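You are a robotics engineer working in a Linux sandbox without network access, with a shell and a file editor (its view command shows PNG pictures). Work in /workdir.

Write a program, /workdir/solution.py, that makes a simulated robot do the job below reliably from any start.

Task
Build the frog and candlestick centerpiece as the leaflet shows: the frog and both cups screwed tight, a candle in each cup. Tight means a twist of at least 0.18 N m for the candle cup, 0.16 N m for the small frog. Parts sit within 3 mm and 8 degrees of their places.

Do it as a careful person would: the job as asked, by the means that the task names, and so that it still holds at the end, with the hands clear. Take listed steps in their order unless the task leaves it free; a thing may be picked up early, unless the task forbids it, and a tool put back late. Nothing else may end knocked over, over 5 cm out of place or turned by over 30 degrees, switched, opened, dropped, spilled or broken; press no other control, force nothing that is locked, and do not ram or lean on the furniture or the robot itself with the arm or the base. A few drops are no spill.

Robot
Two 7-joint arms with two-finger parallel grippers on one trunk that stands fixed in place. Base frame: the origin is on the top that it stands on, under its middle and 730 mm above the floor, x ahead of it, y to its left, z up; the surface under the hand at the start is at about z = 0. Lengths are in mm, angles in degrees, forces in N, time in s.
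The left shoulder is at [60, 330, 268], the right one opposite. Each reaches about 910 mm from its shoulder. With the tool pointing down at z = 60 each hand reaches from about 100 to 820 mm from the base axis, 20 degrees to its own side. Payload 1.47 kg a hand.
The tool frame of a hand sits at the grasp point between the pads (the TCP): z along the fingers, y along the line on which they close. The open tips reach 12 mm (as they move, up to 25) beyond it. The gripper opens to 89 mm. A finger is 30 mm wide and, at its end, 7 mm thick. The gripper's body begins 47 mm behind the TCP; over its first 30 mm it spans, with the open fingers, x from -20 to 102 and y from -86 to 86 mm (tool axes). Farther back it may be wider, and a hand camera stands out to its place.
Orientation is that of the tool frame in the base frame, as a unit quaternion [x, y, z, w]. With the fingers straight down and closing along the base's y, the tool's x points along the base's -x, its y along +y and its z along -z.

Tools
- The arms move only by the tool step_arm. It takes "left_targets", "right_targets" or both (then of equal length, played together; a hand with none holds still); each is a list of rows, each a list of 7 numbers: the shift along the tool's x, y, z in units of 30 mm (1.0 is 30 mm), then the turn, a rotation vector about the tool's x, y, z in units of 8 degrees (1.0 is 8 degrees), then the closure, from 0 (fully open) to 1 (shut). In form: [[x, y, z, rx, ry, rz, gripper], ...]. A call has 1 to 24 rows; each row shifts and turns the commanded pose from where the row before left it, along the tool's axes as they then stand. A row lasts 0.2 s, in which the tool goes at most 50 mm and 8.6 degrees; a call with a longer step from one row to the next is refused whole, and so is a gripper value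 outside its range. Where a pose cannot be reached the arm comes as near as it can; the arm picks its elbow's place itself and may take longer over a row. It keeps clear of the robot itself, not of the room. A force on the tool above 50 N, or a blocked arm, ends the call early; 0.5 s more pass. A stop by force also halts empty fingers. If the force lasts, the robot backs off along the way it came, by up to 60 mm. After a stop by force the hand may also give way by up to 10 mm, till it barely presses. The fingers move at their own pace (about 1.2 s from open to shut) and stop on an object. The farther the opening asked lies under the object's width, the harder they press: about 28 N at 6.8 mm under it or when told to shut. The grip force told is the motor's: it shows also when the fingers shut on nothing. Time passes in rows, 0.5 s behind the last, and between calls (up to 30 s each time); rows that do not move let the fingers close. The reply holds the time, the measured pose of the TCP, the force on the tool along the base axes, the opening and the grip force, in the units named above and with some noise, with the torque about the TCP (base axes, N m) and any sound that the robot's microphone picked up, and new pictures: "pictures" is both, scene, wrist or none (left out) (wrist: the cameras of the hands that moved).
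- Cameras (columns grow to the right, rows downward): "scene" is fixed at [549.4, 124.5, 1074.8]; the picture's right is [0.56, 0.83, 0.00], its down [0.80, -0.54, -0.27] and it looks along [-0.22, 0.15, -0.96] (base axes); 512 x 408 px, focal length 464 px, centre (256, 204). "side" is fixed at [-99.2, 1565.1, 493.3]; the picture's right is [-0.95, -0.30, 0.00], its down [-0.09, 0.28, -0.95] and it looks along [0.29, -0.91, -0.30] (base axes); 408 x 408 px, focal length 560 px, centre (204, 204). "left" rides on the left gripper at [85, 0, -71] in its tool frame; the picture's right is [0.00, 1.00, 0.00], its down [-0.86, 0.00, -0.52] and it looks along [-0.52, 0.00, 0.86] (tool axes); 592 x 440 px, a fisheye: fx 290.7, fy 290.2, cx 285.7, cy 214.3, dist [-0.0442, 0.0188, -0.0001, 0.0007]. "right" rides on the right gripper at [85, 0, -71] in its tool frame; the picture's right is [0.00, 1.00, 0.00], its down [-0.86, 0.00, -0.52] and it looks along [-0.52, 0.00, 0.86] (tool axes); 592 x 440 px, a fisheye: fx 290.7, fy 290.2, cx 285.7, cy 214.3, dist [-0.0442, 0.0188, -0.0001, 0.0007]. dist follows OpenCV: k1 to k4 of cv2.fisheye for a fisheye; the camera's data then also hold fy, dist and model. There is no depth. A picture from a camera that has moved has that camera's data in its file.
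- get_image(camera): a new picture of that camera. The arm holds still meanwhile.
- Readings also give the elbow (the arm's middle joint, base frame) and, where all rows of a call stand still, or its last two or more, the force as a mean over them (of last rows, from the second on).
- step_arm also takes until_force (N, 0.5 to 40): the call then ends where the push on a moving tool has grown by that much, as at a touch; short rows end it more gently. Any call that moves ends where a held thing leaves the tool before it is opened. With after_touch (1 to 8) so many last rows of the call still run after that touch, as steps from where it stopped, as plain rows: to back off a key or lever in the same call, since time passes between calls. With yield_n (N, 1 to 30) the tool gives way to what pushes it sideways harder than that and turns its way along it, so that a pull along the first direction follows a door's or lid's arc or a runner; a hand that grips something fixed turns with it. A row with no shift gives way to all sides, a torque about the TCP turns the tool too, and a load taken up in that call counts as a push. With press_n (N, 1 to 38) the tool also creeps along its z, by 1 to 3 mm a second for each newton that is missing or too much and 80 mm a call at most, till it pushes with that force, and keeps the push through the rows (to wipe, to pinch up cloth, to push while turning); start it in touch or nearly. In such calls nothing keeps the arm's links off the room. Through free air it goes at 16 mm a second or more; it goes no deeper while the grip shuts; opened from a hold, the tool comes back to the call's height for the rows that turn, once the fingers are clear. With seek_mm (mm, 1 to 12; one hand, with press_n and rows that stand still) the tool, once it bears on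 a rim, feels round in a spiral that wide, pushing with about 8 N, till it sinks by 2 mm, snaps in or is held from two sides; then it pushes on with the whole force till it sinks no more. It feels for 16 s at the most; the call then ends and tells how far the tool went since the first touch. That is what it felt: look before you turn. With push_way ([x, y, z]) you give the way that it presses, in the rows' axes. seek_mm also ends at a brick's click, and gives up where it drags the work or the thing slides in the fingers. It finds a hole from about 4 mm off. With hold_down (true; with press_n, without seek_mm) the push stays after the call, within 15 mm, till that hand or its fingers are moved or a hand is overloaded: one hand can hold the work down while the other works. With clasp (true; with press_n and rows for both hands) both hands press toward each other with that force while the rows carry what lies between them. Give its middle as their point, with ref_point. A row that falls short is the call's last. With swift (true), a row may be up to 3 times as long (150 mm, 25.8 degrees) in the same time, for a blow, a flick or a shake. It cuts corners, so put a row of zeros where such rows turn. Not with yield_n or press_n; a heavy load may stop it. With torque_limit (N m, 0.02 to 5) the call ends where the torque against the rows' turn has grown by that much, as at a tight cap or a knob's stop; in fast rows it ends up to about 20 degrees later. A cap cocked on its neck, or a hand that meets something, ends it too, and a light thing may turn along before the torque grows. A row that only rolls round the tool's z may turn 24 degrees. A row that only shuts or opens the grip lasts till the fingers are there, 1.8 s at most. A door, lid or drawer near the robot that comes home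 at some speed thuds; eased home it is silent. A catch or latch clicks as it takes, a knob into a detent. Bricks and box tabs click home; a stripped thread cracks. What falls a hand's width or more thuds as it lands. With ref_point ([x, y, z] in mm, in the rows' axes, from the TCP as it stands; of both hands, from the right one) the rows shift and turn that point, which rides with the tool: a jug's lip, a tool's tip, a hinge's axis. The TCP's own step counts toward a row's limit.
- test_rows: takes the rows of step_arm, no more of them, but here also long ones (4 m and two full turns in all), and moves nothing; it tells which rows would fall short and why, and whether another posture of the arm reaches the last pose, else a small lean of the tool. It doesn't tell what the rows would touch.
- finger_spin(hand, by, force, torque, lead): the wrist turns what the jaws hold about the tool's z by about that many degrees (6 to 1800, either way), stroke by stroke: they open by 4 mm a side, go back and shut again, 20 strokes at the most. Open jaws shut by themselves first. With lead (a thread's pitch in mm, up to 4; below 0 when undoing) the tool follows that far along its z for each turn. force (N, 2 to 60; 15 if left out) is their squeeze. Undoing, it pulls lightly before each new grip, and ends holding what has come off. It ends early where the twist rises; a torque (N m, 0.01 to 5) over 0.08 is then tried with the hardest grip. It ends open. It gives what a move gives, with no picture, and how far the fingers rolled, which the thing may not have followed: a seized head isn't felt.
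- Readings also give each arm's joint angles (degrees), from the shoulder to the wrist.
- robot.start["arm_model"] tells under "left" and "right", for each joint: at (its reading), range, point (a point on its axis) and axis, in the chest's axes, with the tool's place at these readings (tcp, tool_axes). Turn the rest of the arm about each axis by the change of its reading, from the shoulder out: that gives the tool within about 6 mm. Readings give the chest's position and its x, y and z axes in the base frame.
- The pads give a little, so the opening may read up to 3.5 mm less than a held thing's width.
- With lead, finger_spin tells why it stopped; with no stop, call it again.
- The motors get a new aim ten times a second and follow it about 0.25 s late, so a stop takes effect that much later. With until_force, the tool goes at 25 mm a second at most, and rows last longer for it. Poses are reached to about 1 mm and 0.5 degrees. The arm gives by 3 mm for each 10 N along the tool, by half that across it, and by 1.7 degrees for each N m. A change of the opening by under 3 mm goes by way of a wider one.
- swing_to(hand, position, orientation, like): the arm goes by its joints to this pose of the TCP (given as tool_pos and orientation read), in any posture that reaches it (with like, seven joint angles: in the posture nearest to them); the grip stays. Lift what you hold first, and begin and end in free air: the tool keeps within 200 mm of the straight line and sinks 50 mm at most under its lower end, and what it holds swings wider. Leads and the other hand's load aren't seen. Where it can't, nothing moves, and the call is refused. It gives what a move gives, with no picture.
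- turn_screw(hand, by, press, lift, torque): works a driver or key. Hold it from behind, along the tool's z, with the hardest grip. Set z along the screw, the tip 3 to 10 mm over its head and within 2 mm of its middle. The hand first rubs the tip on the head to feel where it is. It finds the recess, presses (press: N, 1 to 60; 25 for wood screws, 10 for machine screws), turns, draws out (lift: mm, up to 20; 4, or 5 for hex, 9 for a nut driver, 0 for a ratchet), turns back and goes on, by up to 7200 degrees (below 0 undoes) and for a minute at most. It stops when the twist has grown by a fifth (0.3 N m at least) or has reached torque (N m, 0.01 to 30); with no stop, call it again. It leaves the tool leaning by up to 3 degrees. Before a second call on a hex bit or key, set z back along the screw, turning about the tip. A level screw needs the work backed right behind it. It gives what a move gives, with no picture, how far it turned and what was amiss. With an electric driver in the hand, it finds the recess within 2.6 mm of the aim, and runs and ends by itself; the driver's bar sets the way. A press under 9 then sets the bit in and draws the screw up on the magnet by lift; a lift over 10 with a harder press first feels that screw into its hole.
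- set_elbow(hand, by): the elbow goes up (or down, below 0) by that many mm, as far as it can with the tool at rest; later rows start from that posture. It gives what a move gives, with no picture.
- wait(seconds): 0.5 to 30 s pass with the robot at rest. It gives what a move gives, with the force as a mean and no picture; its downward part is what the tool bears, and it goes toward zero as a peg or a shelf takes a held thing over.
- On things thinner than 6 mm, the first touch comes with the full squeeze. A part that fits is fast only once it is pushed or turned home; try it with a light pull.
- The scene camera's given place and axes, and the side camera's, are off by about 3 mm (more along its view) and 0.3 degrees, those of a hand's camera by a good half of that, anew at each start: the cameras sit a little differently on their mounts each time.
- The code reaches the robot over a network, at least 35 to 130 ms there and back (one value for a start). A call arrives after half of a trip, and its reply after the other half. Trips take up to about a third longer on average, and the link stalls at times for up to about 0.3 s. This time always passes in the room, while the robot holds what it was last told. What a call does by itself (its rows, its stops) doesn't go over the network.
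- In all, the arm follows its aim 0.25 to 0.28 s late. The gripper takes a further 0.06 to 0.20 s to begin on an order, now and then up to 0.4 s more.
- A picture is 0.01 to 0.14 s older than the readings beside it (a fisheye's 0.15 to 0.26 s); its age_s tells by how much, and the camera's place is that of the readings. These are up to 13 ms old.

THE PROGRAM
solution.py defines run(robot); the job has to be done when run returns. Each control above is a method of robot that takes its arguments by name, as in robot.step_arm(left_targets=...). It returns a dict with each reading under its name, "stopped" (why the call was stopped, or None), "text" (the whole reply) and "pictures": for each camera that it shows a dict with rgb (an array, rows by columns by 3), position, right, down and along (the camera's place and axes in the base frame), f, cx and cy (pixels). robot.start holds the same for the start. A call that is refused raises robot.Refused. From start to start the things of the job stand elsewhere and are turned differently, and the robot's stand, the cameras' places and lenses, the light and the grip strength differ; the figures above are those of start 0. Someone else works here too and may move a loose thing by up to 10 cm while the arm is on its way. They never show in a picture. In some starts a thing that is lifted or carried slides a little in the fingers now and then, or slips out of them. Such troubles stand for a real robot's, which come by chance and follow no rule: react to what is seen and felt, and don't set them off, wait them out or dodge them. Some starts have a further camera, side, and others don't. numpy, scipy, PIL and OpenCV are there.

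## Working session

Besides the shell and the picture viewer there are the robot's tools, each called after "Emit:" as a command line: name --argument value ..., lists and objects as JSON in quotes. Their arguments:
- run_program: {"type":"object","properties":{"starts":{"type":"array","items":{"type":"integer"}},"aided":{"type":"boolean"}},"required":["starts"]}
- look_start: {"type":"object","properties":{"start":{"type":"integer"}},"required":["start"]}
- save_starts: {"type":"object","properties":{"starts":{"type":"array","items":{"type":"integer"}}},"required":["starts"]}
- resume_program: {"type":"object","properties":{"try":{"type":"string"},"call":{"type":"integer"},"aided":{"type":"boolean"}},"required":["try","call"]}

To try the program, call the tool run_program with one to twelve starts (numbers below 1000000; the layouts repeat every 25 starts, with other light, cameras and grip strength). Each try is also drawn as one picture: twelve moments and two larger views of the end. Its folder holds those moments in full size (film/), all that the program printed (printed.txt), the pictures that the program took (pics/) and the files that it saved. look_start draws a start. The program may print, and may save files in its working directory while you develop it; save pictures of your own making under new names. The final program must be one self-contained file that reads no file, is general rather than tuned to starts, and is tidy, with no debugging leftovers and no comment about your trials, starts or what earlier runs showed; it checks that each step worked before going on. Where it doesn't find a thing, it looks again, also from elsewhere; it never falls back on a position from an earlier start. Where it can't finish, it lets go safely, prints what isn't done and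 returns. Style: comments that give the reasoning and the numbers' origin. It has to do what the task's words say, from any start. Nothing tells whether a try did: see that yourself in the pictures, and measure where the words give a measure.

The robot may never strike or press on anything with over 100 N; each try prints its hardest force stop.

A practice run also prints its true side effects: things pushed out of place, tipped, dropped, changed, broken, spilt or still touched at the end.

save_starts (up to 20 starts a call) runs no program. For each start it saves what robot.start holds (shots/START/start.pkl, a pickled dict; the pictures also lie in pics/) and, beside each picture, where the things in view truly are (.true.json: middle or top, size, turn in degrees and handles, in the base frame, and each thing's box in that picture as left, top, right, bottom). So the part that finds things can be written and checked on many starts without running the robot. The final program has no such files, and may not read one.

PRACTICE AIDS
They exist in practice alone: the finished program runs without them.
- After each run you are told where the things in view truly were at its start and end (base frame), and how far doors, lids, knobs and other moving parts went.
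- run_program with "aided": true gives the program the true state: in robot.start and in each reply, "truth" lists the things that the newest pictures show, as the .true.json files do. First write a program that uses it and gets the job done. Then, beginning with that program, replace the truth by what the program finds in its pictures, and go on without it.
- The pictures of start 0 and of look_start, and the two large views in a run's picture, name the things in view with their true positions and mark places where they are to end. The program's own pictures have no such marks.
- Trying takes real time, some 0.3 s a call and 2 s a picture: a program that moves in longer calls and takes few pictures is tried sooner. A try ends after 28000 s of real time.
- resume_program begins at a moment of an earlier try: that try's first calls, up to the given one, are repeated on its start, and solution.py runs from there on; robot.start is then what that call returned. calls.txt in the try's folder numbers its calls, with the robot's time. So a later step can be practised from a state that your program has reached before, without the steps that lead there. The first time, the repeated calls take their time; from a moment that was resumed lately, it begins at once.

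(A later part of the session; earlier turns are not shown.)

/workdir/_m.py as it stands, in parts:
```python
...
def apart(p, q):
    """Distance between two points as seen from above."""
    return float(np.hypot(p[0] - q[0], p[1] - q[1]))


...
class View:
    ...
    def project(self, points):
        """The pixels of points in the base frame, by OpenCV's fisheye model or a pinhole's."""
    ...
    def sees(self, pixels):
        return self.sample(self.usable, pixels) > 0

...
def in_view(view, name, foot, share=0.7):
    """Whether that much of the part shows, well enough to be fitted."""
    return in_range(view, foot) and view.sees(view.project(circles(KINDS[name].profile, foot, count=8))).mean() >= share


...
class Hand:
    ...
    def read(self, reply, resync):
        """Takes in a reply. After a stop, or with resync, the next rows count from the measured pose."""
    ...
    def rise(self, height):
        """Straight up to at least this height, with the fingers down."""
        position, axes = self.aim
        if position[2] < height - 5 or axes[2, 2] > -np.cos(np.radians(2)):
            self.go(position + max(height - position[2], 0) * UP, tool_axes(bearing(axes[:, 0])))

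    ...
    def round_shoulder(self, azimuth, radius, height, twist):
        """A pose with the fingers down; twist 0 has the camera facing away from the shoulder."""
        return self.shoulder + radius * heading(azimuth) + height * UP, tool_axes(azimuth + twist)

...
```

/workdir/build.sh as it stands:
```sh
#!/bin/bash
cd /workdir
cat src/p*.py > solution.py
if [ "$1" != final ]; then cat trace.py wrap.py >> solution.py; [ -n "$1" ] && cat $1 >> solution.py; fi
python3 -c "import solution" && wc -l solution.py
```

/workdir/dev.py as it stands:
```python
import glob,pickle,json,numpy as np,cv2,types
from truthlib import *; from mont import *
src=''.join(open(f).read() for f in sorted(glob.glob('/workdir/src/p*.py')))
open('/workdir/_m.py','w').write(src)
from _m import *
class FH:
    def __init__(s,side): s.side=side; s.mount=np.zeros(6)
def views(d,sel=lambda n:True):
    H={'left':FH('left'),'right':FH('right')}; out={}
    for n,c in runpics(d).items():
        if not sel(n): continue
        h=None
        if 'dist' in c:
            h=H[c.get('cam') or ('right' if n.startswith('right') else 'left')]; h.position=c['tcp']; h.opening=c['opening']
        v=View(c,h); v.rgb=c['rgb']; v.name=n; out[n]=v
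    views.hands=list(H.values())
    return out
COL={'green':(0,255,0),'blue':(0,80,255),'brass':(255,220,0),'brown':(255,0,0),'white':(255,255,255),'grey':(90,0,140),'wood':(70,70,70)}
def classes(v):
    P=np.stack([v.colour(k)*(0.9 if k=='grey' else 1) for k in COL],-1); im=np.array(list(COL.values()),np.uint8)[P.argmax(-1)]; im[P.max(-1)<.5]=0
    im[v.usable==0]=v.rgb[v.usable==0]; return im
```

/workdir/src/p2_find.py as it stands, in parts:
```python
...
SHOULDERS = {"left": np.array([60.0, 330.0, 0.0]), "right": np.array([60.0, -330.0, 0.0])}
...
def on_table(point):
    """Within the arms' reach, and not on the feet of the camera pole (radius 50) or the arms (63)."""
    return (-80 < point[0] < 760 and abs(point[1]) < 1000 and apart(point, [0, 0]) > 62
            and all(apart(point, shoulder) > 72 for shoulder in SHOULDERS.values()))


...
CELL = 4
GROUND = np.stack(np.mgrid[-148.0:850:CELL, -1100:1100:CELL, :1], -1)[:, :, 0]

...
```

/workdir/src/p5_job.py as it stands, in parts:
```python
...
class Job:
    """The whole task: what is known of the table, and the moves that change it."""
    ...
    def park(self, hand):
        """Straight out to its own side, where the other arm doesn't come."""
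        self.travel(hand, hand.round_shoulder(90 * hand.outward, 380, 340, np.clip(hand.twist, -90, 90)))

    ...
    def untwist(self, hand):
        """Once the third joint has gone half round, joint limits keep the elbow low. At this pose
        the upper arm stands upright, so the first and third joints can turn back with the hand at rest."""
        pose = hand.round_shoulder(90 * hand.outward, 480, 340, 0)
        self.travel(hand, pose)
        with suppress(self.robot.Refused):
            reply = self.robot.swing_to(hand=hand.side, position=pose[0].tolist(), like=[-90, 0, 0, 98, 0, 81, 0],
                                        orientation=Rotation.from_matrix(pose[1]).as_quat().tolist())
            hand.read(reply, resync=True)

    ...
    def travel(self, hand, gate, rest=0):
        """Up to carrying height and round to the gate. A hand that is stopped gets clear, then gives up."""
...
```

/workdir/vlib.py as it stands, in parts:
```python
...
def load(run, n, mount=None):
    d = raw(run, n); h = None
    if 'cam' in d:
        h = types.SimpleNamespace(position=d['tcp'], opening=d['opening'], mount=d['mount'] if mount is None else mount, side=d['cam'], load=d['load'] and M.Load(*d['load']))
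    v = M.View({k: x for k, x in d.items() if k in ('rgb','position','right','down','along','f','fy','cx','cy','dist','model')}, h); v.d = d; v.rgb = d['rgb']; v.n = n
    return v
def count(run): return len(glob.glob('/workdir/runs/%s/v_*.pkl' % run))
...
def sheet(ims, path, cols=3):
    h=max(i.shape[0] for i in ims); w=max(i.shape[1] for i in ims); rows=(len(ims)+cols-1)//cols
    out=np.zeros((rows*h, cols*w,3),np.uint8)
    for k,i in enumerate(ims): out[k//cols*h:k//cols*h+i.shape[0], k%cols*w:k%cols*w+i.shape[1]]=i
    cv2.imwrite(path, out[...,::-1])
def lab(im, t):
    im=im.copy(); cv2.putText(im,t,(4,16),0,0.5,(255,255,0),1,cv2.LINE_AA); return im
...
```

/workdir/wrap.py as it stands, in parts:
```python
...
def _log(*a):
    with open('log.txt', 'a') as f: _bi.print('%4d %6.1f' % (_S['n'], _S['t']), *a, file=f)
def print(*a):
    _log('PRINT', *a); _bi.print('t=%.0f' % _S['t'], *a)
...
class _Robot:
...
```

Emit:
run_program --starts '[12,13,14,15]' --aided true

```text
start 12: the program ran to its end; ended at 1409 s after 737 calls; force stops 0; side effects: none; picture: runs/028_start12/film.png
truly, at the start (base frame, mm): three-rod base middle [305.0, -178.0, 90.0], turned -88.0 degrees; round foot middle [112.0, -144.0, 9.0], turned 64.0 degrees; ball bead middle [397.0, -258.0, 15.0], turned 175.0 degrees; vase spindle middle [434.0, 56.0, 26.0], turned 13.0 degrees; spacer ring middle [275.0, 37.0, 5.0], turned -8.0 degrees; spool spindle middle [504.0, 81.0, 15.0], turned 37.0 degrees; drip pan middle [59.0, -546.0, 6.0], turned -165.0 degrees; finial foot middle [280.0, -561.0, 9.0], turned -9.0 degrees; tapered stem middle [58.0, 70.0, 11.0], turned 32.0 degrees; finial collar middle [182.0, -58.0, 5.0], turned 179.0 degrees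; finial ball middle [511.0, -553.0, 25.0], turned -64.0 degrees; round foot middle [199.0, -225.0, 9.0], turned 134.0 degrees; vase spindle middle [381.0, -560.0, 26.0], turned -67.0 degrees; ball bead middle [405.0, -92.0, 15.0], turned -178.0 degrees; drip pan middle [171.0, -377.0, 6.0], turned 77.0 degrees; short candle middle [484.0, -667.0, 44.0], turned 105.0 degrees
truly, at the end (base frame, mm): three-rod base middle [297.0, -174.0, 90.0], turned -90.0 degrees; round foot middle [297.0, -70.0, 31.0], turned 33.0 degrees; ball bead middle [298.0, -279.0, 106.0], turned 174.0 degrees; vase spindle middle [297.0, -69.0, 95.0], turned 11.0 degrees; spacer ring middle [297.0, -70.0, 125.0], turned -12.0 degrees; spool spindle middle [297.0, -70.0, 145.0], turned 39.0 degrees; drip pan middle [297.0, -70.0, 165.0], turned -29.0 degrees; finial foot middle [297.0, -174.0, 30.0], turned 47.0 degrees; tapered stem middle [297.0, -174.0, 50.0], turned -5.0 degrees; finial collar middle [298.0, -175.0, 66.0], turned 143.0 degrees; finial ball middle [297.0, -174.0, 96.0], turned -7.0 degrees; round foot middle [297.0, -280.0, 31.0], turned 97.0 degrees; vase spindle middle [297.0, -279.0, 66.0], turned -11.0 degrees; ball bead middle [297.0, -69.0, 54.0], turned -169.0 degrees; drip pan middle [298.0, -279.0, 126.0], turned 110.0 degrees; short candle middle [432.0, -320.0, 44.0], turned 145.0 degrees
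t=108 finial foot: the fingers did not get round the part
t=115 finial foot: the finial foot is not where it was
t=156 finial foot: the base is not where it was
t=305 finial ball: the base is not where it was
t=357 frog: the frog does not sit right in the grip
t=375 frog: the frog does not sit right in the grip
t=683 vase spindle: the base is not where it was
t=941 ball bead: the base is not where it was
t=1179 candle cup: the base is not where it was

start 13: the program ran to its end; ended at 1450 s after 718 calls; force stops 0; side effects: none; picture: runs/028_start13/film.png
truly, at the start (base frame, mm): three-rod base middle [361.0, 116.0, 90.0], turned -95.0 degrees; round foot middle [120.0, 208.0, 9.0], turned 50.0 degrees; ball bead middle [462.0, -245.0, 15.0], turned 123.0 degrees; vase spindle middle [247.0, 231.0, 26.0], turned -31.0 degrees; spacer ring middle [481.0, 82.0, 5.0], turned 177.0 degrees; spool spindle middle [358.0, 306.0, 15.0], turned 39.0 degrees; drip pan middle [310.0, -140.0, 6.0], turned 149.0 degrees; finial foot middle [213.0, -169.0, 9.0], turned -84.0 degrees; tapered stem middle [454.0, 323.0, 11.0], turned -48.0 degrees; finial collar middle [319.0, 445.0, 5.0], turned -122.0 degrees; finial ball middle [489.0, -146.0, 25.0], turned 52.0 degrees; round foot middle [80.0, -228.0, 9.0], turned -106.0 degrees; vase spindle middle [259.0, 139.0, 26.0], turned -7.0 degrees; ball bead middle [240.0, 372.0, 15.0], turned 171.0 degrees; drip pan middle [60.0, -98.0, 6.0], turned -103.0 degrees; short candle middle [191.0, -277.0, 44.0], turned 150.0 degrees
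truly, at the end (base frame, mm): three-rod base middle [359.0, 117.0, 90.0], turned -95.0 degrees; round foot middle [368.0, 222.0, 31.0], turned 73.0 degrees; ball bead middle [369.0, 222.0, 54.0], turned 157.0 degrees; vase spindle middle [369.0, 221.0, 95.0], turned 23.0 degrees; spacer ring middle [368.0, 222.0, 125.0], turned -42.0 degrees; spool spindle middle [368.0, 222.0, 145.0], turned -46.0 degrees; drip pan middle [368.0, 222.0, 165.0], turned -168.0 degrees; finial foot middle [359.0, 117.0, 30.0], turned -71.0 degrees; tapered stem middle [359.0, 117.0, 50.0], turned -83.0 degrees; finial collar middle [359.0, 117.0, 66.0], turned 179.0 degrees; finial ball middle [358.0, 118.0, 96.0], turned 126.0 degrees; round foot middle [349.0, 12.0, 31.0], turned 161.0 degrees; vase spindle middle [349.0, 12.0, 66.0], turned -15.0 degrees; ball bead middle [349.0, 12.0, 106.0], turned 110.0 degrees; drip pan middle [349.0, 12.0, 126.0], turned -101.0 degrees; short candle middle [193.0, 138.0, 44.0], turned -161.0 degrees
t=131 finial foot: the base is not where it was
t=308 finial ball: the base is not where it was
t=347 finial ball: the finial ball does not go down
t=657 vase spindle: the base is not where it was
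t=961 ball bead: the base is not where it was
t=1210 candle cup: the base is not where it was

start 14: the program ran to its end; ended at 437 s after 244 calls; force stops 0; side effects: none; picture: runs/028_start14/film.png
truly, at the start (base frame, mm): three-rod base middle [361.0, 68.0, 90.0], turned -80.0 degrees; round foot middle [517.0, 393.0, 9.0], turned -154.0 degrees; ball bead middle [452.0, -133.0, 15.0], turned 67.0 degrees; vase spindle middle [222.0, 347.0, 26.0], turned 104.0 degrees; spacer ring middle [186.0, 275.0, 5.0], turned 64.0 degrees; spool spindle middle [406.0, 266.0, 15.0], turned 172.0 degrees; drip pan middle [180.0, -148.0, 6.0], turned -56.0 degrees; finial foot middle [186.0, -34.0, 9.0], turned 2.0 degrees; tapered stem middle [177.0, 185.0, 11.0], turned 73.0 degrees; finial collar middle [428.0, 342.0, 5.0], turned -47.0 degrees; finial ball middle [541.0, -367.0, 25.0], turned 105.0 degrees; round foot middle [81.0, -207.0, 9.0], turned -22.0 degrees; vase spindle middle [543.0, -208.0, 26.0], turned -132.0 degrees; ball bead middle [329.0, -155.0, 15.0], turned -15.0 degrees; drip pan middle [232.0, -249.0, 6.0], turned 42.0 degrees; short candle middle [372.0, -207.0, 44.0], turned -14.0 degrees
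truly, at the end (base frame, mm): three-rod base middle [361.0, 68.0, 90.0], turned -80.0 degrees; round foot middle [517.0, 393.0, 9.0], turned -154.0 degrees; ball bead middle [452.0, -133.0, 15.0], turned 67.0 degrees; vase spindle middle [222.0, 347.0, 26.0], turned 104.0 degrees; spacer ring middle [186.0, 275.0, 5.0], turned 64.0 degrees; spool spindle middle [406.0, 266.0, 15.0], turned 172.0 degrees; drip pan middle [180.0, -148.0, 6.0], turned -56.0 degrees; finial foot middle [361.0, 67.0, 31.0], turned -10.0 degrees; tapered stem middle [362.0, 67.0, 50.0], turned 83.0 degrees; finial collar middle [362.0, 67.0, 66.0], turned -90.0 degrees; finial ball middle [129.0, -1057.0, 28.0], turned 85.0 degrees; round foot middle [81.0, -207.0, 9.0], turned -22.0 degrees; vase spindle middle [543.0, -208.0, 26.0], turned -132.0 degrees; ball bead middle [329.0, -155.0, 15.0], turned -15.0 degrees; drip pan middle [232.0, -249.0, 6.0], turned 42.0 degrees; short candle middle [372.0, -207.0, 44.0], turned -14.0 degrees
t=134 finial foot: the base is not where it was
t=322 finial ball: the base is not where it was
t=351 finial ball: stopped in row 7 (right hand): the held thing left the tool; the commanded pose is now the measured one
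t=353 the finial ball has slipped
t=431 Stopped the finial ball was not found

start 15: the program ran to its end; ended at 1575 s after 806 calls; force stops 0; side effects: none; picture: runs/028_start15/film.png
truly, at the start (base frame, mm): three-rod base middle [334.0, 263.0, 90.0], turned -89.0 degrees; round foot middle [153.0, 447.0, 9.0], turned 103.0 degrees; ball bead middle [424.0, 159.0, 15.0], turned 92.0 degrees; vase spindle middle [453.0, 264.0, 26.0], turned 160.0 degrees; spacer ring middle [281.0, -64.0, 5.0], turned 32.0 degrees; spool spindle middle [399.0, 460.0, 15.0], turned 29.0 degrees; drip pan middle [477.0, -247.0, 6.0], turned -177.0 degrees; finial foot middle [417.0, 10.0, 9.0], turned 9.0 degrees; tapered stem middle [464.0, 351.0, 11.0], turned -116.0 degrees; finial collar middle [181.0, 258.0, 5.0], turned -42.0 degrees; finial ball middle [185.0, -21.0, 25.0], turned 113.0 degrees; round foot middle [167.0, -176.0, 9.0], turned 136.0 degrees; vase spindle middle [38.0, -116.0, 26.0], turned 100.0 degrees; ball bead middle [220.0, 95.0, 15.0], turned -86.0 degrees; drip pan middle [379.0, -134.0, 6.0], turned -116.0 degrees; short candle middle [285.0, -148.0, 44.0], turned 54.0 degrees
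truly, at the end (base frame, mm): three-rod base middle [322.0, 270.0, 90.0], turned -90.0 degrees; round foot middle [323.0, 374.0, 31.0], turned 56.0 degrees; ball bead middle [322.0, 164.0, 106.0], turned 128.0 degrees; vase spindle middle [322.0, 374.0, 95.0], turned -161.0 degrees; spacer ring middle [323.0, 375.0, 125.0], turned 81.0 degrees; spool spindle middle [323.0, 374.0, 145.0], turned 15.0 degrees; drip pan middle [324.0, 374.0, 165.0], turned -117.0 degrees; finial foot middle [323.0, 270.0, 30.0], turned 32.0 degrees; tapered stem middle [322.0, 270.0, 50.0], turned -139.0 degrees; finial collar middle [322.0, 269.0, 66.0], turned -27.0 degrees; finial ball middle [322.0, 270.0, 96.0], turned -132.0 degrees; round foot middle [322.0, 165.0, 31.0], turned 125.0 degrees; vase spindle middle [323.0, 165.0, 66.0], turned -8.0 degrees; ball bead middle [322.0, 375.0, 54.0], turned -36.0 degrees; drip pan middle [323.0, 165.0, 126.0], turned -87.0 degrees; short candle middle [322.0, 165.0, 189.0], turned 89.0 degrees
t=128 finial foot: the base is not where it was
t=314 finial ball: the base is not where it was
t=376 frog: the frog does not sit right in the grip
t=694 vase spindle: the base is not where it was
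t=737 spacer ring: the spacer ring is not where it was
t=1010 ball bead: the base is not where it was
t=1331 candle cup: the base is not where it was
```

```bash
cd /workdir && awk '$2>=295 && $2<=360' runs/028_start14/log.txt | cut -c1-260; echo; awk '$2>=325 && $2<=385' runs/028_start13/log.txt | cut -c1-260
```

```text
 167  296.0     r step n=1 [ 540.8 -368.2   35.5] F [-0.9 -0.2 -0.1] T0.03 op 55.6 21.9 q [-140   21] 
 168  297.4     r step n=4 [ 540.  -368.5  111.5] F [-0.1  0.5 -1.3] T-0.05 op 55.6 21.4 q [-132   13] 
 169  298.9     r step n=4 [ 541.  -367.8  270.3] F [-1.2 -0.4  0. ] T-0.01 op 55.6 21.5 q [-125    2] 
 169  298.9 CORRUPT [-15.8  52.2   0. ] -1.230453166705452 was Base([361.1  67.3] 99.85)
 170  303.1     r step n=17 [  56.8 -806.   341.2] F [ 0.   0.4 -0.6] T0.02 op 55.6 21.8 q [-147    0] 
 171  306.8     r swin position=3 like=7 orientation=4 [  60.4 -810.   340.1] F [-0.3  0.6 -0.5] T0.01 op 55.6 22.4 q [-146    0] 
 171  306.8 >> fit right[finial ball [-0.2 -0.  32.7] 0.0] [27] middle 
 172  306.8   = choose [27] -> Way(15.0 right goal [345.4 119.7 103.7] yaw 58 lean 0)
 173  312.6     r step n=24 [449.  -11.4 283.6] F [ 0.1 -0.3 -0.9] T0.03 op 55.6 22.0 q [-92 -23] 
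 174  314.1     r step n=4 [345.2 121.  273.8] F [ 0.  -0.1  1. ] T0.02 op 55.6 21.6 q [-83 -24] 
 175  315.4     r set_ by=400 [345.  121.3 272.9] F [ 0.3 -0.1 -0.9] T-0.01 op 55.6 21.9 q [-60 -12] ['right hand out of reach, approached as far as the arm can: row 1']
 176  316.9     r step n=4 [344.7 120.9 224.6] F [-0.1 -0.3 -0.3] T0.02 op 55.6 21.9 q [-57 -13] 
 177  318.0     r set_ by=400 [344.6 121.  224.3] F [-0.6  0.5 -0.5] T0.02 op 55.6 21.9 q [-47 -10] ['right hand out of reach, approached as far as the arm can: row 1']
 178  318.0   TRUE in hand finial ball [ 0.4  0.4 -0.4] tilt 0
 178  318.0   = track pic45 False Base([345.3 119.5] 98.62) 0.03 ['three-rod base [361.0, 68.0, 90.0] yaw -80.0 tilt 0']
 179  321.5     r step n=2 [345.  119.7 272.5] F [ 0.4  0.6 -0.9] T0.00 op 55.6 21.8 q [-47  -8] 
 179  321.5 PRINT finial ball: the base is not where it was
 179  321.5 >> look_for_base  
 180  327.9     r step n=24 [ 148.2 -713.1  334. ] F [-0.2  0.2 -1. ] T0.00 op 55.4 21.1 q [-57  30] 
 181  329.1     r step n=2 [  60.5 -710.5  340.6] F [-0.4  0.2 -0.5] T0.00 op 55.4 21.1 q [-54  32] 
 182  333.9     l step n=20 [311.5 142.6 268.7] F [0.7 0.1 0.6] T0.00 op 88.8 0.1 q [18 90] 
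 184  338.1     l step n=16 [313.1 143.2 269.7] F [-0.2 -0.3 -0.1] T-0.02 op 88.8 0.1 q [0 0] 
 186  342.2     l step n=16 [312.9 142.5 270.2] F [ 0.7 -0.1 -0.5] T-0.02 op 88.8 0.1 q [-18 -90] 
 187  342.2 >> fit right[finial ball [-0.2 -0.  32.7] 0.0] [27] middle 
 188  348.7     l step n=19 [ 59.5 709.6 340.5] F [-0.2  0.3  0.8] T-0.01 op 88.8 0.1 q [-54 -57] 
 189  348.7   = choose [27] -> Way(15.0 right goal [361.2  68.1 103.7] yaw 53 lean 0)
 190  351.1     r step n=24 [ 281.7 -670.3  324. ] F [0.6 1.3 1.2] T-0.01 op 0.0 17.6 q [-60  27] ['heard: thud', 'stopped in row 7 (right hand): the held thing left the tool; the commanded pose is now the measured one']
 190  351.1 PRINT finial ball: stopped in row 7 (right hand): the held thing left the tool; the commanded pose is now the measured one
 191  352.7     r step n=1 [ 277.2 -672.7  323.3] F [0.2 0.6 0.1] T-0.02 op 0.0 18.1 q [-60  27] 
 191  352.7 PRINT the finial ball has slipped
 191  352.7 >> look_for finial ball 
 192  356.9     r step n=17 [ 255.3 -639.3  269.8] F [ 0.6  0.6 -0.4] T0.00 op 88.2 0.1 q [-46 121] 

 191  326.2     l step n=14 [361.2 114.3 269.8] F [ 0.  -0.1 -0.7] T0.01 op 54.8 26.5 q [12 -4] 
 192  327.7     l step n=4 [360.3 116.  221.4] F [-0.8  0.6 -0.9] T0.01 op 54.8 26.5 q [13 -4] 
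 193  327.7   TRUE in hand finial ball [-0.7 -0.   0. ] tilt 5
 193  327.7   = track pic49 True Base([360.9 115.9] 84.48) 0.58 ['three-rod base [361.0, 116.0, 90.0] yaw -95.0 tilt 0']
 194  330.7     l step n=2 until_force=3 [359.4 114.7 170.1] F [ 0.8 -0.6 -0.2] T0.00 op 54.8 26.4 q [14 -3] 
 195  331.6     l step n=1 until_force=3 [360.8 114.8 165.8] F [-0.9 -1.2 -0.3] T0.00 op 54.8 26.0 q [14 -3] 
 196  332.4     l step n=1 until_force=3 [362.2 115.6 165.1] F [-0.4 -0.7 -0.8] T0.02 op 54.8 26.8 q [14 -3] 
 197  333.2     l step n=1 until_force=3 [361.8 115.7 164.7] F [ 0.2  0.2 -1. ] T-0.01 op 54.8 26.7 q [14 -4] 
 198  333.2   TRUE in hand finial ball [0.  0.2 0.3] tilt 5
 198  333.2   = track pic50 True Base([361.5 115.9] 84.51) 0.53 ['three-rod base [361.0, 116.0, 90.0] yaw -95.0 tilt 0']
 199  334.9     l step n=6 until_force=3 [362.4 115.5 161.8] F [ 0.1 -0.9  0.2] T-0.03 op 54.8 26.7 q [14 -4] ["stopped in row 3 (left hand): the force on the tool changed by as much as was asked; the commanded pose now lies on the row's line, as far along as 
 200  336.1     l step n=7 until_force=4 yield_n=1.5 [362.4 115.5 161.8] F [-0.8 -0.4 -0.2] T-0.02 op 54.8 26.7 q [14 -4] ["stopped in row 3 (left hand): the force on the tool changed by as much as was asked; the commanded pose now lies on the row's line, as f
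 201  342.4     l step n=3 press_n=5 seek_mm=5 push_way=3 [361.2 114.8 134.3] F [ 1.7 -0.7 -1.9] T-0.01 op 54.8 26.6 q [14 -4] ['the left tool went since the first touch: [-1.5, -0.7, -27.5]', 'stopped in row 3 (left hand): it sank and bears again, or is held 
 201  342.4   = enter left[finial ball [-0.9  0.  32.4] 0.0] 128 -> True
 201  342.4 >> slide_home left[finial ball [-0.9  0.  32.4] 0.0] middle 
 202  343.5     l step n=10 until_force=6 yield_n=1.5 [361.3 114.6 133. ] F [ 0.3  0.9 -3. ] T-0.04 op 54.8 26.8 q [14 -4] ["stopped in row 3 (left hand): the force on the tool changed by as much as was asked; the commanded pose now lies on the row's line, as 
 203  344.7     l step n=10 until_force=10 yield_n=1.5 [361.7 114.8 131.9] F [-0.2  1.7 -2.2] T-0.04 op 54.8 26.4 q [14 -4] ["stopped in row 3 (left hand): the force on the tool changed by as much as was asked; the commanded pose now lies on the row's line, as
 204  346.3     l step n=5 [363.2 115.6 221.4] F [ 0.6 -0.3 -1.3] T0.05 op 54.8 26.9 q [12 -5] 
 205  347.4     l step n=2 [361.4 115.7 270.4] F [-0.3 -1.2 -1.1] T0.03 op 54.8 26.4 q [12 -4] 
 205  347.4 PRINT finial ball: the finial ball does not go down
 205  347.4 >> fit left[finial ball [-0.9  0.  32.4] 0.0] [27] middle 
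 206  347.4   = choose [27] -> Way(14.0 left goal [362.3 116.2 103.4] yaw 25 lean 0)
 207  350.0     l step n=8 [362.  115.2 269.9] F [-0.4  0.9  0. ] T-0.01 op 54.8 26.2 q [21 53] 
 208  351.0     l set_ by=400 [361.8 115.  269.9] F [ 0.9  0.7 -1.1] T0.01 op 54.8 27.1 q [21 53] ['left hand out of reach, approached as far as the arm can: row 1']
 209  352.4     l step n=4 [360.8 116.1 220.4] F [ 0.2 -0.4 -0.4] T0.01 op 54.8 26.4 q [22 53] 
 210  352.4   TRUE in hand finial ball [-0.3  0.7 -1. ] tilt 5
 210  352.4   = track pic51 True Base([361.1 116. ] 84.61) 0.61 ['three-rod base [361.0, 116.0, 90.0] yaw -95.0 tilt 0']
 211  355.5     l step n=2 until_force=3 [361.9 114.6 168.7] F [ 0.  -0.2  0.2] T0.00 op 54.8 26.4 q [23 54] 
 212  356.3     l step n=1 until_force=3 [362.6 116.5 165.2] F [-0.4  0.4 -0.8] T0.01 op 54.8 26.2 q [23 54] 
 213  357.1     l step n=1 until_force=3 [361.2 116.3 165.7] F [ 0.7  0.4 -0.7] T0.01 op 54.8 26.1 q [23 54] 
 214  358.0     l step n=1 until_force=3 [361.3 116.3 165.7] F [-0.1  0.1 -1. ] T0.00 op 54.8 25.8 q [23 54] 
 215  358.9     l step n=1 until_force=3 [362.3 116.2 164.6] F [ 0.4  0.1 -0.2] T0.01 op 54.8 26.8 q [23 54] 
 216  358.9   TRUE in hand finial ball [-0.4 -0.3 -0.8] tilt 5
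 216  358.9   = track pic52 True Base([361.2 115.5] 84.61) 0.59 ['three-rod base [361.0, 116.0, 90.0] yaw -95.0 tilt 0']
 217  360.9     l step n=6 until_force=3 [362.7 115.5 160.3] F [ 0.1 -1.9  0.2] T0.01 op 54.8 26.5 q [24 54] ["stopped in row 5 (left hand): the force on the tool changed by as much as was asked; the commanded pose now lies on the row's line, as far along as t
 218  362.2     l step n=6 until_force=4 yield_n=1.5 [362.6 115.2 159.1] F [ 0.8 -3.3 -1.4] T-0.02 op 54.8 27.0 q [24 54] ["stopped in row 4 (left hand): the force on the tool changed by as much as was asked; the commanded pose now lies on the row's line, as f
 219  373.5     l step n=3 press_n=5 seek_mm=5 push_way=3 [361.9 115.8 130.6] F [1.3 0.  0.2] T0.00 op 54.8 26.7 q [24 54] ['the left tool went since the first touch: [-0.4, 0.5, -7.0]', 'stopped in row 3 (left hand): it sank and bears again, or is held from t
 219  373.5   = enter left[finial ball [-0.9  0.  32.4] 0.0] 128 -> True
 219  373.5 >> slide_home left[finial ball [-0.9  0.  32.4] 0.0] middle 
 220  374.5     l step n=9 until_force=6 yield_n=1.5 [362.  115.7 129.4] F [ 1.1 -0.5 -2.9] T-0.02 op 54.8 26.9 q [24 53] ["stopped in row 3 (left hand): the force on the tool changed by as much as was asked; the commanded pose now lies on the row's line, as f
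 221  377.1     l step n=9 until_force=10 yield_n=1.5 [361.8 116.2 103.2] F [-0.3  0.9  1.1] T-0.01 op 54.8 26.7 q [24 54] ["stopped in row 9 (left hand): the force on the tool changed by as much as was asked; the commanded pose now lies on the row's line, as 
 222  378.4     l step n=1 [361.8 116.2 103.2] F [0.3 0.4 0.8] T0.00 op 70.4 0.0 q [24 54] 
 223  380.6     l step n=8 [361. 116. 221.] F [ 0.  -0.3  0.1] T-0.02 op 70.4 0.2 q [21 51] 
 225  381.9     l step n=2 [362.4 116.5 267.9] F [0.  0.4 0.3] T0.00 op 70.4 0.0 q [20 52] 
 225  381.9   = shows (pic53) finial ball middle -> True
 225  381.9   = track pic53 True Base([361.  115.6] 84.51) 0.63 ['three-rod base [361.0, 116.0, 90.0] yaw -95.0 tilt 0']
 225  381.9 >> do_step frog middle (real 607)
 225  381.9 >> pick frog middle 
 226  381.9   = choose [54] -> Way(15.0 left goal [121.4 128.6  25.3] yaw -73 lean 0)
```

```bash
cd /workdir && grep -h -A3 "UNTWIST" runs/028*/log.txt | cut -c1-200; grep -h "STATE\|CORRUPT" runs/028*/log.txt | cut -c1-200; grep -c "set_" runs/028*/log.txt; grep "leant on" runs/028*/log.txt; grep -h -A14 "GIVING UP" runs/028_start12/log.txt | cut -c1-220
```

```text
 138  229.4 UNTWIST
 139  234.8     r step n=19 [  63.5 -809.4  342.3] F [-0.2  0.3  0.2] T0.01 op 45.6 0.0 q [-53   1] 
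 140  237.4     r swin position=3 like=7 orientation=4 [  60.3 -810.3  340.2] F [0.6 0.  0.5] T0.00 op 45.6 0.0 q [-53   0] 
 140  237.4 STATE [-36.9   0.3 -53.2  98.4   0.   81.3   0. ] [  62.7 -382.7  563.3]
--
 502  874.3 UNTWIST
 503  878.6     r step n=17 [  59.4 -810.5  338.2] F [ 0.   0.8 -0.5] T0.01 op 64.0 0.1 q [-54  -1] 
 504  880.4     r swin position=3 like=7 orientation=4 [  59.9 -809.6  340.5] F [-0.3 -0.3  0.9] T-0.01 op 64.0 0.0 q [-53   0] 
 504  880.4 STATE [-36.8   0.4 -53.4  98.2   0.3  81.6  -0.2] [  62.8 -382.1  563.3]
--
 129  233.8 UNTWIST
 130  238.9     l step n=21 [ 60.9 813.1 337.9] F [ 0.3 -0.4 -0.2] T0.02 op 45.9 0.1 q [-37  -1] 
 131  240.4     l swin position=3 like=7 orientation=4 [ 59.5 810.6 339.6] F [-0.9  0.  -0.2] T0.00 op 45.9 0.0 q [-36   0] 
 131  240.4 STATE [-53.7   0.2 -36.4  98.4   0.3  81.2  -0.4] [ 60.5 383.3 562.8]
--
 474  868.0 UNTWIST
 475  874.0     r step n=24 [  99.  -803.7  339.7] F [-0.1 -0.1 -0.2] T-0.02 op 64.5 0.1 q [-54   3] 
 476  874.8     r step n=1 [  57.2 -807.3  340.1] F [ 0.   0.7 -0.1] T0.03 op 64.5 0.1 q [-57   0] 
 477  876.8     r swin position=3 like=7 orientation=4 [  59.6 -809.4  340.3] F [ 0.2  0.2 -0.6] T-0.01 op 64.5 0.1 q [-57   0] 
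--
 122  221.5 UNTWIST
 123  227.0     l step n=23 [ 57.4 808.1 340.9] F [-0.1  0.5 -0.7] T0.00 op 45.7 0.0 q [-77  -1] 
 124  229.6     l swin position=3 like=7 orientation=4 [ 60.  810.2 340. ] F [ 0.1 -0.3 -0.3] T0.01 op 45.7 0.1 q [-77  -1] 
 124  229.6 STATE [-14.    1.8 -77.1  98.    1.8  81.7  -1.3] [ 67.7 383.6 559.4]
--
 131  239.4 UNTWIST
 132  243.7     l step n=17 [ 59.8 805.3 340.5] F [-0.6  0.1  0.3] T0.00 op 45.4 0.0 q [-73   3] 
 133  245.9     l swin position=3 like=7 orientation=4 [ 59.5 809.9 340.2] F [ 0.  -0.4 -0.2] T0.00 op 45.4 0.0 q [-42   0] 
 133  245.9 STATE [-47.7   0.4 -42.5  98.1   0.2  81.6  -0.3] [ 59.7 384.8 561.1]
--
 509  930.5 UNTWIST
 510  936.1     r step n=24 [ 282.7 -770.4  328. ] F [0.5 0.5 0. ] T0.00 op 63.7 0.1 q [-38   1] 
 511  938.4     r step n=5 [  60.4 -809.7  338.9] F [0.5 1.2 0.2] T0.00 op 63.7 0.1 q [-50   0] 
 512  940.9     r swin position=3 like=7 orientation=4 [  60.2 -809.6  339.4] F [-1.1 -0.2  0.1] T-0.02 op 63.7 0.0 q [-50   0] 
  81  146.6 CORRUPT [-77.3  33.2   0. ] -4.639251020544979 was Base([ 305.  -178.5] 91.52)
 140  237.4 STATE [-36.9   0.3 -53.2  98.4   0.   81.3   0. ] [  62.7 -382.7  563.3]
 183  296.3 CORRUPT [-46.6 -35.8   0. ] 4.578360986520078 was Base([ 305.3 -178.4] 91.69)
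 353  674.8 CORRUPT [ 41.8 -32.    0. ] -10.451564530514244 was Base([ 302.5 -175.7] 91.48)
 504  880.4 STATE [-36.8   0.4 -53.4  98.2   0.3  81.6  -0.2] [  62.8 -382.1  563.3]
 546  933.9 CORRUPT [ 13. -63.   0.] 0.5850662390340293 was Base([ 302.6 -175.1] 91.55)
 649 1168.9 CORRUPT [  4.9 -42.2   0. ] -5.592486089028729 was Base([ 301.8 -175.4] 92.08)
  66  122.4 CORRUPT [61.  20.9  0. ] 1.686836262616886 was Base([360.9 115.6] 84.53)
 131  240.4 STATE [-53.7   0.2 -36.4  98.4   0.3  81.2  -0.4] [ 60.5 383.3 562.8]
 178  301.0 CORRUPT [ 49.5 -27.6   0. ] -3.351917546485497 was Base([361.  115.4] 84.36)
 332  650.4 CORRUPT [-22.1 -15.3   0. ] 1.5053784822600171 was Base([361.1 116.4] 84.81)
 477  876.8 STATE [-33.1   0.  -56.9  98.5   0.   81.3   0.2] [  59.2 -380.8  559.4]
 524  950.6 CORRUPT [20.8 33.   0. ] 11.204903782198556 was Base([361.1 116. ] 84.70)
 630 1201.2 CORRUPT [ 26.9 -15.6   0. ] 5.968948611759938 was Base([359.4 117. ] 85.20)
  65  125.5 CORRUPT [ 44.1 -74.8   0. ] -1.433857459432831 was Base([361.   67.9] 100.10)
 124  229.6 STATE [-14.    1.8 -77.1  98.    1.8  81.7  -1.3] [ 67.7 383.6 559.4]
 169  298.9 CORRUPT [-15.8  52.2   0. ] -1.230453166705452 was Base([361.1  67.3] 99.85)
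  65  120.2 CORRUPT [-25.7 -41.8   0. ] 9.878300847512747 was Base([334.1 262.7] 91.18)
 133  245.9 STATE [-47.7   0.4 -42.5  98.1   0.2  81.6  -0.3] [ 59.7 384.8 561.1]
 179  306.4 CORRUPT [-31.1 -12.5   0. ] 10.45838071217866 was Base([334.1 262.3] 91.28)
 340  685.8 CORRUPT [-60.5  46.3   0. ] 1.7939900283078778 was Base([332.7 264.2] 91.47)
 512  940.9 STATE [-40.2   0.3 -50.1  98.4   0.5  81.4  -0.5] [  61.5 -383.   559.5]
 559 1002.0 CORRUPT [83.3  9.   0. ] 1.0696018609818854 was Base([333.3 264.1] 91.39)
 680 1280.6 CORRUPT [-4.4 30.9  0. ] 3.8418783986314846 was Base([329.3 267.7] 92.59)
runs/028_start12/log.txt:24
runs/028_start13/log.txt:22
runs/028_start14/log.txt:5
runs/028_start15/log.txt:44
 726 1390.6 GIVING UP
 726 1390.6 >> set_down right[candle [-0.6  0.  64.5] 0.0] 
 727 1390.6   = choose [324] -> Way(15.0 right goal [ 432.6 -320.    64.5] yaw 2 lean 0)
 728 1393.7     r step n=8 [ 432.4 -320.3  331.4] F [ 0.   0.3 -0.3] T0.01 op 21.6 27.6 q [0 0] 
 729 1395.7     r step n=7 [ 433.1 -319.2  123.6] F [-0.5  0.3  0.3] T0.03 op 21.6 27.9 q [1 0] 
 730 1398.3     r step n=2 until_force=3 [ 432.5 -319.9   71.8] F [-0.9 -0.1 -0.2] T0.01 op 21.6 28.2 q [1 0] 
 731 1399.1     r step n=1 until_force=3 [ 433.4 -321.2   70.7] F [ 0.2 -0.2 -0.8] T0.01 op 21.6 27.7 q [0 0] 
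 732 1399.9     r step n=1 until_force=3 [ 432.4 -320.1   69.3] F [0.6 0.5 0. ] T0.00 op 21.6 28.5 q [0 0] 
 733 1401.6     r step n=6 until_force=2 [ 433.2 -319.6   64.3] F [-0.6 -0.1 -0.2] T-0.04 op 21.6 28.0 q [0 0] ["stopped in row 6 (right hand): the force on the tool changed by as much as was asked; the commanded pose no
 734 1402.8     r step n=1 [ 433.1 -319.6   64.2] F [ 0.8  0.8 -0.5] T-0.01 op 35.7 0.1 q [0 0] 
 735 1404.2     r step n=4 [ 432.7 -320.2  124.6] F [-0.1  0.5  0.1] T0.00 op 35.7 0.0 q [0 0] 
 736 1405.8     r step n=5 [ 431.2 -320.5  331.4] F [-0.2  1.5  0.1] T-0.02 op 35.7 0.0 q [0 0] 
 737 1409.2     r step n=14 [  58.2 -709.5  341.7] F [-0.4 -0.7  0.2] T0.05 op 35.7 0.0 q [-38  14] 
```

```bash
cd /workdir && awk '$2>=352' runs/028_start14/log.txt | cut -c1-170 | grep -v "step n" ; python3 - <<'EOF'
from vlib import *
run='028_start14'; ims=[]
for n in range(49,count(run)+1):
    v=load(run,n); p=np.array([129,-1057,28.]); px=v.project(p)
    if v.sees(px[None])[0]:
        im=v.rgb.copy(); cv2.circle(im,tuple(int(a) for a in px),25,(255,0,0),1); ims.append(lab(im,'%d inview %s'%(n,M.in_view(v,'finial ball',p*[1,1,0]))))
print(len(ims)); sheet(ims[:6],'view/s.png',3)
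EOF
```

```text
 191  352.7 PRINT the finial ball has slipped
 191  352.7 >> look_for finial ball 
 197  365.3   = find_stray <<run_path>.Table object at 0x7f1b3bfa1fd0> (pic49, pic50, pic51) finial ball [ 281.7 -670.3  324. ] -> Part(finial ball [ 281.7 -670.3] 0.00)
 243  431.1   = find_stray <<run_path>.Table object at 0x7f1b3bfa1fd0> [25] finial ball [ 281.7 -670.3  324. ] -> Part(finial ball [363.5  27.1] 0.33)
 243  431.1 PRINT Stopped the finial ball was not found
3
```

View /workdir/view/s.png

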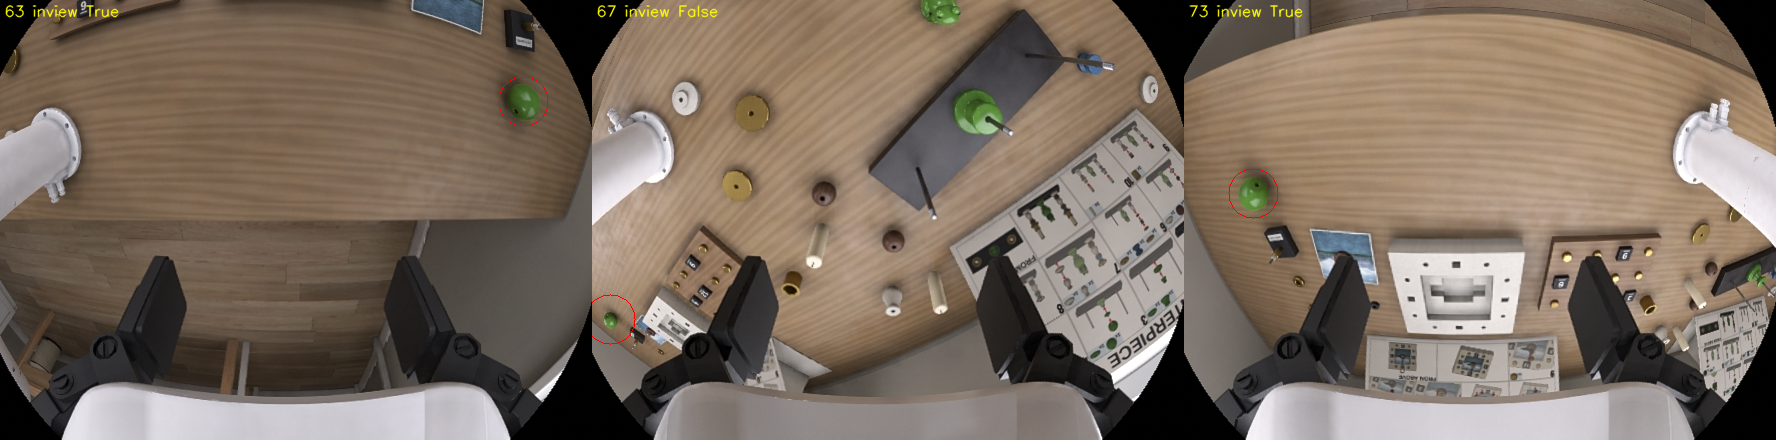

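```bash
cd /workdir && cat > /tmp/e.py <<'EOF'
def edit(path, pairs):
    s = open(path).read()
    for a, b in pairs:
        assert s.count(a) == 1, (path, s.count(a), a)
        s = s.replace(a, b)
    open(path, 'w').write(s)
EOF
python3 - <<'EOF'
import sys; sys.path.insert(0,'/tmp')
from e import edit
edit('src/p2_find.py', [
('''    """Within the arms' reach, and not on the feet of the camera pole (radius 50) or the arms (63)."""
    return (-80 < point[0] < 760 and abs(point[1]) < 1000 and apart(point, [0, 0]) > 62
            and all(apart(point, shoulder) > 72 for shoulder in SHOULDERS.values()))
''','''    """Between the table's edge and the wall, within a leaning hand's reach of a shoulder, and not
    on the feet of the camera pole (radius 50) or the arms (63)."""
    return (-80 < point[0] < 760 and apart(point, [0, 0]) > 62
            and 72 < min(apart(point, shoulder) for shoulder in SHOULDERS.values()) < 850)
'''),
('-1100:1100:CELL','-1200:1200:CELL'),
])
edit('src/p5_job.py', [
('''        """Once the third joint has gone half round, joint limits keep the elbow low. At this pose
        the upper arm stands upright, so the first and third joints can turn back with the hand at rest."""
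        pose = hand.round_shoulder(90 * hand.outward, 480, 340, 0)
''','''        """Once the third joint has gone half round, joint limits keep the elbow low. Out at the side
        there is room to swing back to the plain posture, whose joint angles are alike for both arms."""
        pose = hand.round_shoulder(90 * hand.outward, 380, 340, 0)
'''),
('like=[-90, 0, 0, 98, 0, 81, 0]','like=[-90, -20, 0, 117, 0, 82, 0]'),
])
EOF
cat > exp_elbow2.py <<'EOF'
def _exp(robot):
    job = Job(robot)
    for h in job.hands: h.rise(340)
    for h in job.hands: job.park(h)
    for hand in job.hands[::-1]:
        s = hand.side; o = hand.outward
        def show(tag):
            r = robot.wait(seconds=0.5); _log('STATE', s, tag, np.array(r[s + '_tool_pos']), 'q', np.array(r[s + '_joint angles']).round(), 'elbow', np.array(r[s + '_elbow']).round())
        for az, like in ((90, [70, 22, -160]), (90, [40, 25, -130]), (0, [-160, 22, 160]), (0, [160, 22, -160]), (-40, [-120, 22, 160]), (-40, [-90, 26, 130])):
            pose = hand.round_shoulder(az * o, 380, 340, 0); job.travel(hand, pose); show('at')
            try: hand.read(robot.swing_to(hand=s, position=pose[0].tolist(), orientation=Rotation.from_matrix(pose[1]).as_quat().tolist(), like=like + [117, 0, 82, 0]), True)
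            except robot.Refused as e: _log('STATE refused', e)
            show('flipped'); job.untwist(hand); show('untwisted')
        job.park(hand)
def run(robot):
    try: _exp(_Robot(robot))
    except Exception: _log(_tb.format_exc()); raise
EOF
./build.sh exp_elbow2.py
```

```text
1817 solution.py
```

Emit:
run_program --starts '[4]'

```text
start 4: the program ran to its end; ended at 220 s after 91 calls; force stops 0; side effects: none; picture: runs/029_start4/film.png
truly, at the start (base frame, mm): three-rod base middle [334.0, -336.0, 90.0], turned -89.0 degrees; round foot middle [130.0, -5.0, 9.0], turned 34.0 degrees; ball bead middle [215.0, -627.0, 15.0], turned -162.0 degrees; vase spindle middle [451.0, -380.0, 26.0], turned -111.0 degrees; spacer ring middle [235.0, -328.0, 5.0], turned -92.0 degrees; spool spindle middle [430.0, -178.0, 15.0], turned -25.0 degrees; drip pan middle [440.0, -722.0, 6.0], turned -178.0 degrees; finial foot middle [118.0, -554.0, 9.0], turned 174.0 degrees; tapered stem middle [330.0, 67.0, 11.0], turned 144.0 degrees; finial collar middle [216.0, 9.0, 5.0], turned -143.0 degrees; finial ball middle [116.0, -439.0, 25.0], turned -158.0 degrees; round foot middle [200.0, -540.0, 9.0], turned -59.0 degrees; vase spindle middle [425.0, -271.0, 26.0], turned -120.0 degrees; ball bead middle [391.0, -55.0, 15.0], turned 107.0 degrees; drip pan middle [209.0, -151.0, 6.0], turned 43.0 degrees; short candle middle [409.0, -569.0, 44.0], turned -60.0 degrees
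truly, at the end (base frame, mm): three-rod base middle [334.0, -336.0, 90.0], turned -89.0 degrees; round foot middle [130.0, -5.0, 9.0], turned 34.0 degrees; ball bead middle [215.0, -627.0, 15.0], turned -162.0 degrees; vase spindle middle [451.0, -380.0, 26.0], turned -111.0 degrees; spacer ring middle [235.0, -328.0, 5.0], turned -92.0 degrees; spool spindle middle [430.0, -178.0, 15.0], turned -25.0 degrees; drip pan middle [440.0, -722.0, 6.0], turned -178.0 degrees; finial foot middle [118.0, -554.0, 9.0], turned 174.0 degrees; tapered stem middle [330.0, 67.0, 11.0], turned 144.0 degrees; finial collar middle [216.0, 9.0, 5.0], turned -143.0 degrees; finial ball middle [116.0, -439.0, 25.0], turned -158.0 degrees; round foot middle [200.0, -540.0, 9.0], turned -59.0 degrees; vase spindle middle [425.0, -271.0, 26.0], turned -120.0 degrees; ball bead middle [391.0, -55.0, 15.0], turned 107.0 degrees; drip pan middle [209.0, -151.0, 6.0], turned 43.0 degrees; short candle middle [409.0, -569.0, 44.0], turned -60.0 degrees
```

```bash
cd /workdir && grep "STATE\|leant\|stopped" runs/029_start4/log.txt | cut -c1-170
```

```text
   7   12.7 STATE right at [  60.1 -710.3  340. ] q [-64. -21. -21. 118.  -7.  82.   7.] elbow [  18. -285.  563.]
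   9   17.2 STATE right flipped [  60.3 -709.9  340.2] q [  64.   21. -158.  118.    7.   82.   -7.] elbow [ 102. -289.  561.]
  12   22.9 STATE right untwisted [  60.4 -709.8  340.1] q [-87. -19.  -2. 118.  -1.  82.   1.] elbow [  54. -285.  561.]
  14   24.8 STATE right at [  59.2 -710.7  340.2] q [-87. -19.  -2. 118.  -1.  82.   1.] elbow [  55. -285.  562.]
  16   29.3 STATE right flipped [  60.2 -710.1  340.3] q [  41.   26. -142.  117.   16.   84.  -15.] elbow [ 149. -292.  552.]
  19   35.4 STATE right untwisted [  60.1 -710.2  340.2] q [-87. -19.  -3. 118.  -1.  81.   1.] elbow [  57. -282.  562.]
  21   40.2 STATE right at [ 438.7 -331.3  341.6] q [-45. -25.  36. 117.  14.  84. -14.] elbow [  25. -248.  553.]
  23   44.6 STATE right flipped [ 440.6 -329.8  339.6] q [-151.   21.  156.  118.   -8.   82.    8.] elbow [  16. -380.  558.]
  26   52.6 STATE right untwisted [  59.9 -709.8  340.1] q [-88. -19.  -2. 118.  -1.  81.   0.] elbow [  57. -283.  562.]
  28   57.8 STATE right at [ 443.4 -332.6  338.5] q [-46. -24.  37. 117.  14.  83. -13.] elbow [  27. -250.  550.]
  30   64.3 STATE right flipped [ 439.9 -330.4  340. ] q [ 151.   21. -156.  118.    8.   82.   -8.] elbow [  14. -282.  558.]
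  33   74.3 STATE right untwisted [  60.  -709.6  340. ] q [-87. -19.  -3. 118.  -1.  81.   1.] elbow [  55. -287.  563.]
  35   79.9 STATE right at [351.4 -87.6 337.5] q [-24. -33.  48. 117.  24.  87. -23.] elbow [ -44. -240.  533.]
  37   84.3 STATE right flipped [351.4 -85.8 339.6] q [-112.   21.  157.  118.   -8.   82.    8.] elbow [  54. -394.  557.]
  40   95.4 STATE right untwisted [  60.7 -710.2  339.7] q [-88. -19.  -2. 118.  -1.  81.   1.] elbow [  54. -286.  560.]
  42  101.1 STATE right at [352.3 -85.2 339.7] q [-25. -33.  48. 116.  24.  87. -23.] elbow [ -43. -240.  534.]
  44  105.2 STATE right flipped [351.2 -85.6 339.9] q [-90.  26. 141. 117. -16.  84.  16.] elbow [  94. -422.  546.]
  47  115.7 STATE right untwisted [  59.7 -709.9  339.9] q [-88. -19.  -2. 118.  -1.  81.   1.] elbow [  55. -284.  562.]
  50  120.7 STATE left at [ 60.  710.2 340.1] q [-48. -24. -34. 117. -13.  83.  12.] elbow [-12. 288. 556.]
  52  125.0 STATE left flipped [ 60.1 710.1 340. ] q [  64.   21. -158.  117.    7.   82.   -7.] elbow [103. 285. 563.]
  55  130.6 STATE left untwisted [ 60.1 710.2 339.8] q [-87. -19.  -3. 118.  -1.  81.   1.] elbow [ 54. 286. 564.]
  57  132.4 STATE left at [ 60.1 710.2 339.8] q [-87. -19.  -3. 118.  -1.  81.   1.] elbow [ 54. 286. 564.]
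  59  137.0 STATE left flipped [ 60.4 710.4 339.7] q [  42.   26. -142.  117.   16.   84.  -15.] elbow [148. 295. 551.]
  62  142.4 STATE left untwisted [ 59.5 709.9 339.7] q [-87. -19.  -3. 118.  -1.  81.   1.] elbow [ 56. 286. 564.]
  64  146.8 STATE left at [441.6 330.4 338.9] q [-46. -25.  36. 117.  14.  83. -13.] elbow [ 24. 250. 551.]
  66  151.2 STATE left flipped [439.5 329.7 339.9] q [-151.   21.  156.  118.   -8.   82.    8.] elbow [ 15. 380. 559.]
  69  159.7 STATE left untwisted [ 59.7 709.5 340.3] q [-87. -19.  -2. 118.  -1.  81.   1.] elbow [ 55. 285. 562.]
  71  164.1 STATE left at [440.  331.6 337.6] q [-46. -25.  36. 118.  14.  83. -14.] elbow [ 22. 250. 554.]
  73  169.8 STATE left flipped [439.9 329.9 340. ] q [ 151.   21. -156.  118.    8.   82.   -8.] elbow [ 20. 281. 558.]
  76  178.0 STATE left untwisted [ 60.  709.6 339.8] q [-87. -19.  -2. 118.  -1.  81.   1.] elbow [ 55. 283. 562.]
  78  183.6 STATE left at [352.6  87.9 342.5] q [-24. -33.  48. 116.  24.  87. -23.] elbow [-41. 242. 534.]
  80  187.6 STATE left flipped [351.4  85.6 340.3] q [-112.   21.  157.  117.   -8.   82.    7.] elbow [ 56. 391. 557.]
  83  197.5 STATE left untwisted [ 59.9 710.  340.1] q [-88. -19.  -2. 118.  -1.  81.   0.] elbow [ 54. 281. 562.]
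  85  203.9 STATE left at [354.9  86.3 344. ] q [-25. -32.  48. 115.  24.  88. -22.] elbow [-39. 239. 534.]
  87  208.2 STATE left flipped [350.7  85.6 340. ] q [-90.  26. 141. 117. -16.  84.  16.] elbow [ 93. 424. 551.]
  90  218.9 STATE left untwisted [ 60.  709.8 340.2] q [-87. -19.  -2. 118.  -1.  81.   1.] elbow [ 56. 286. 565.]
```

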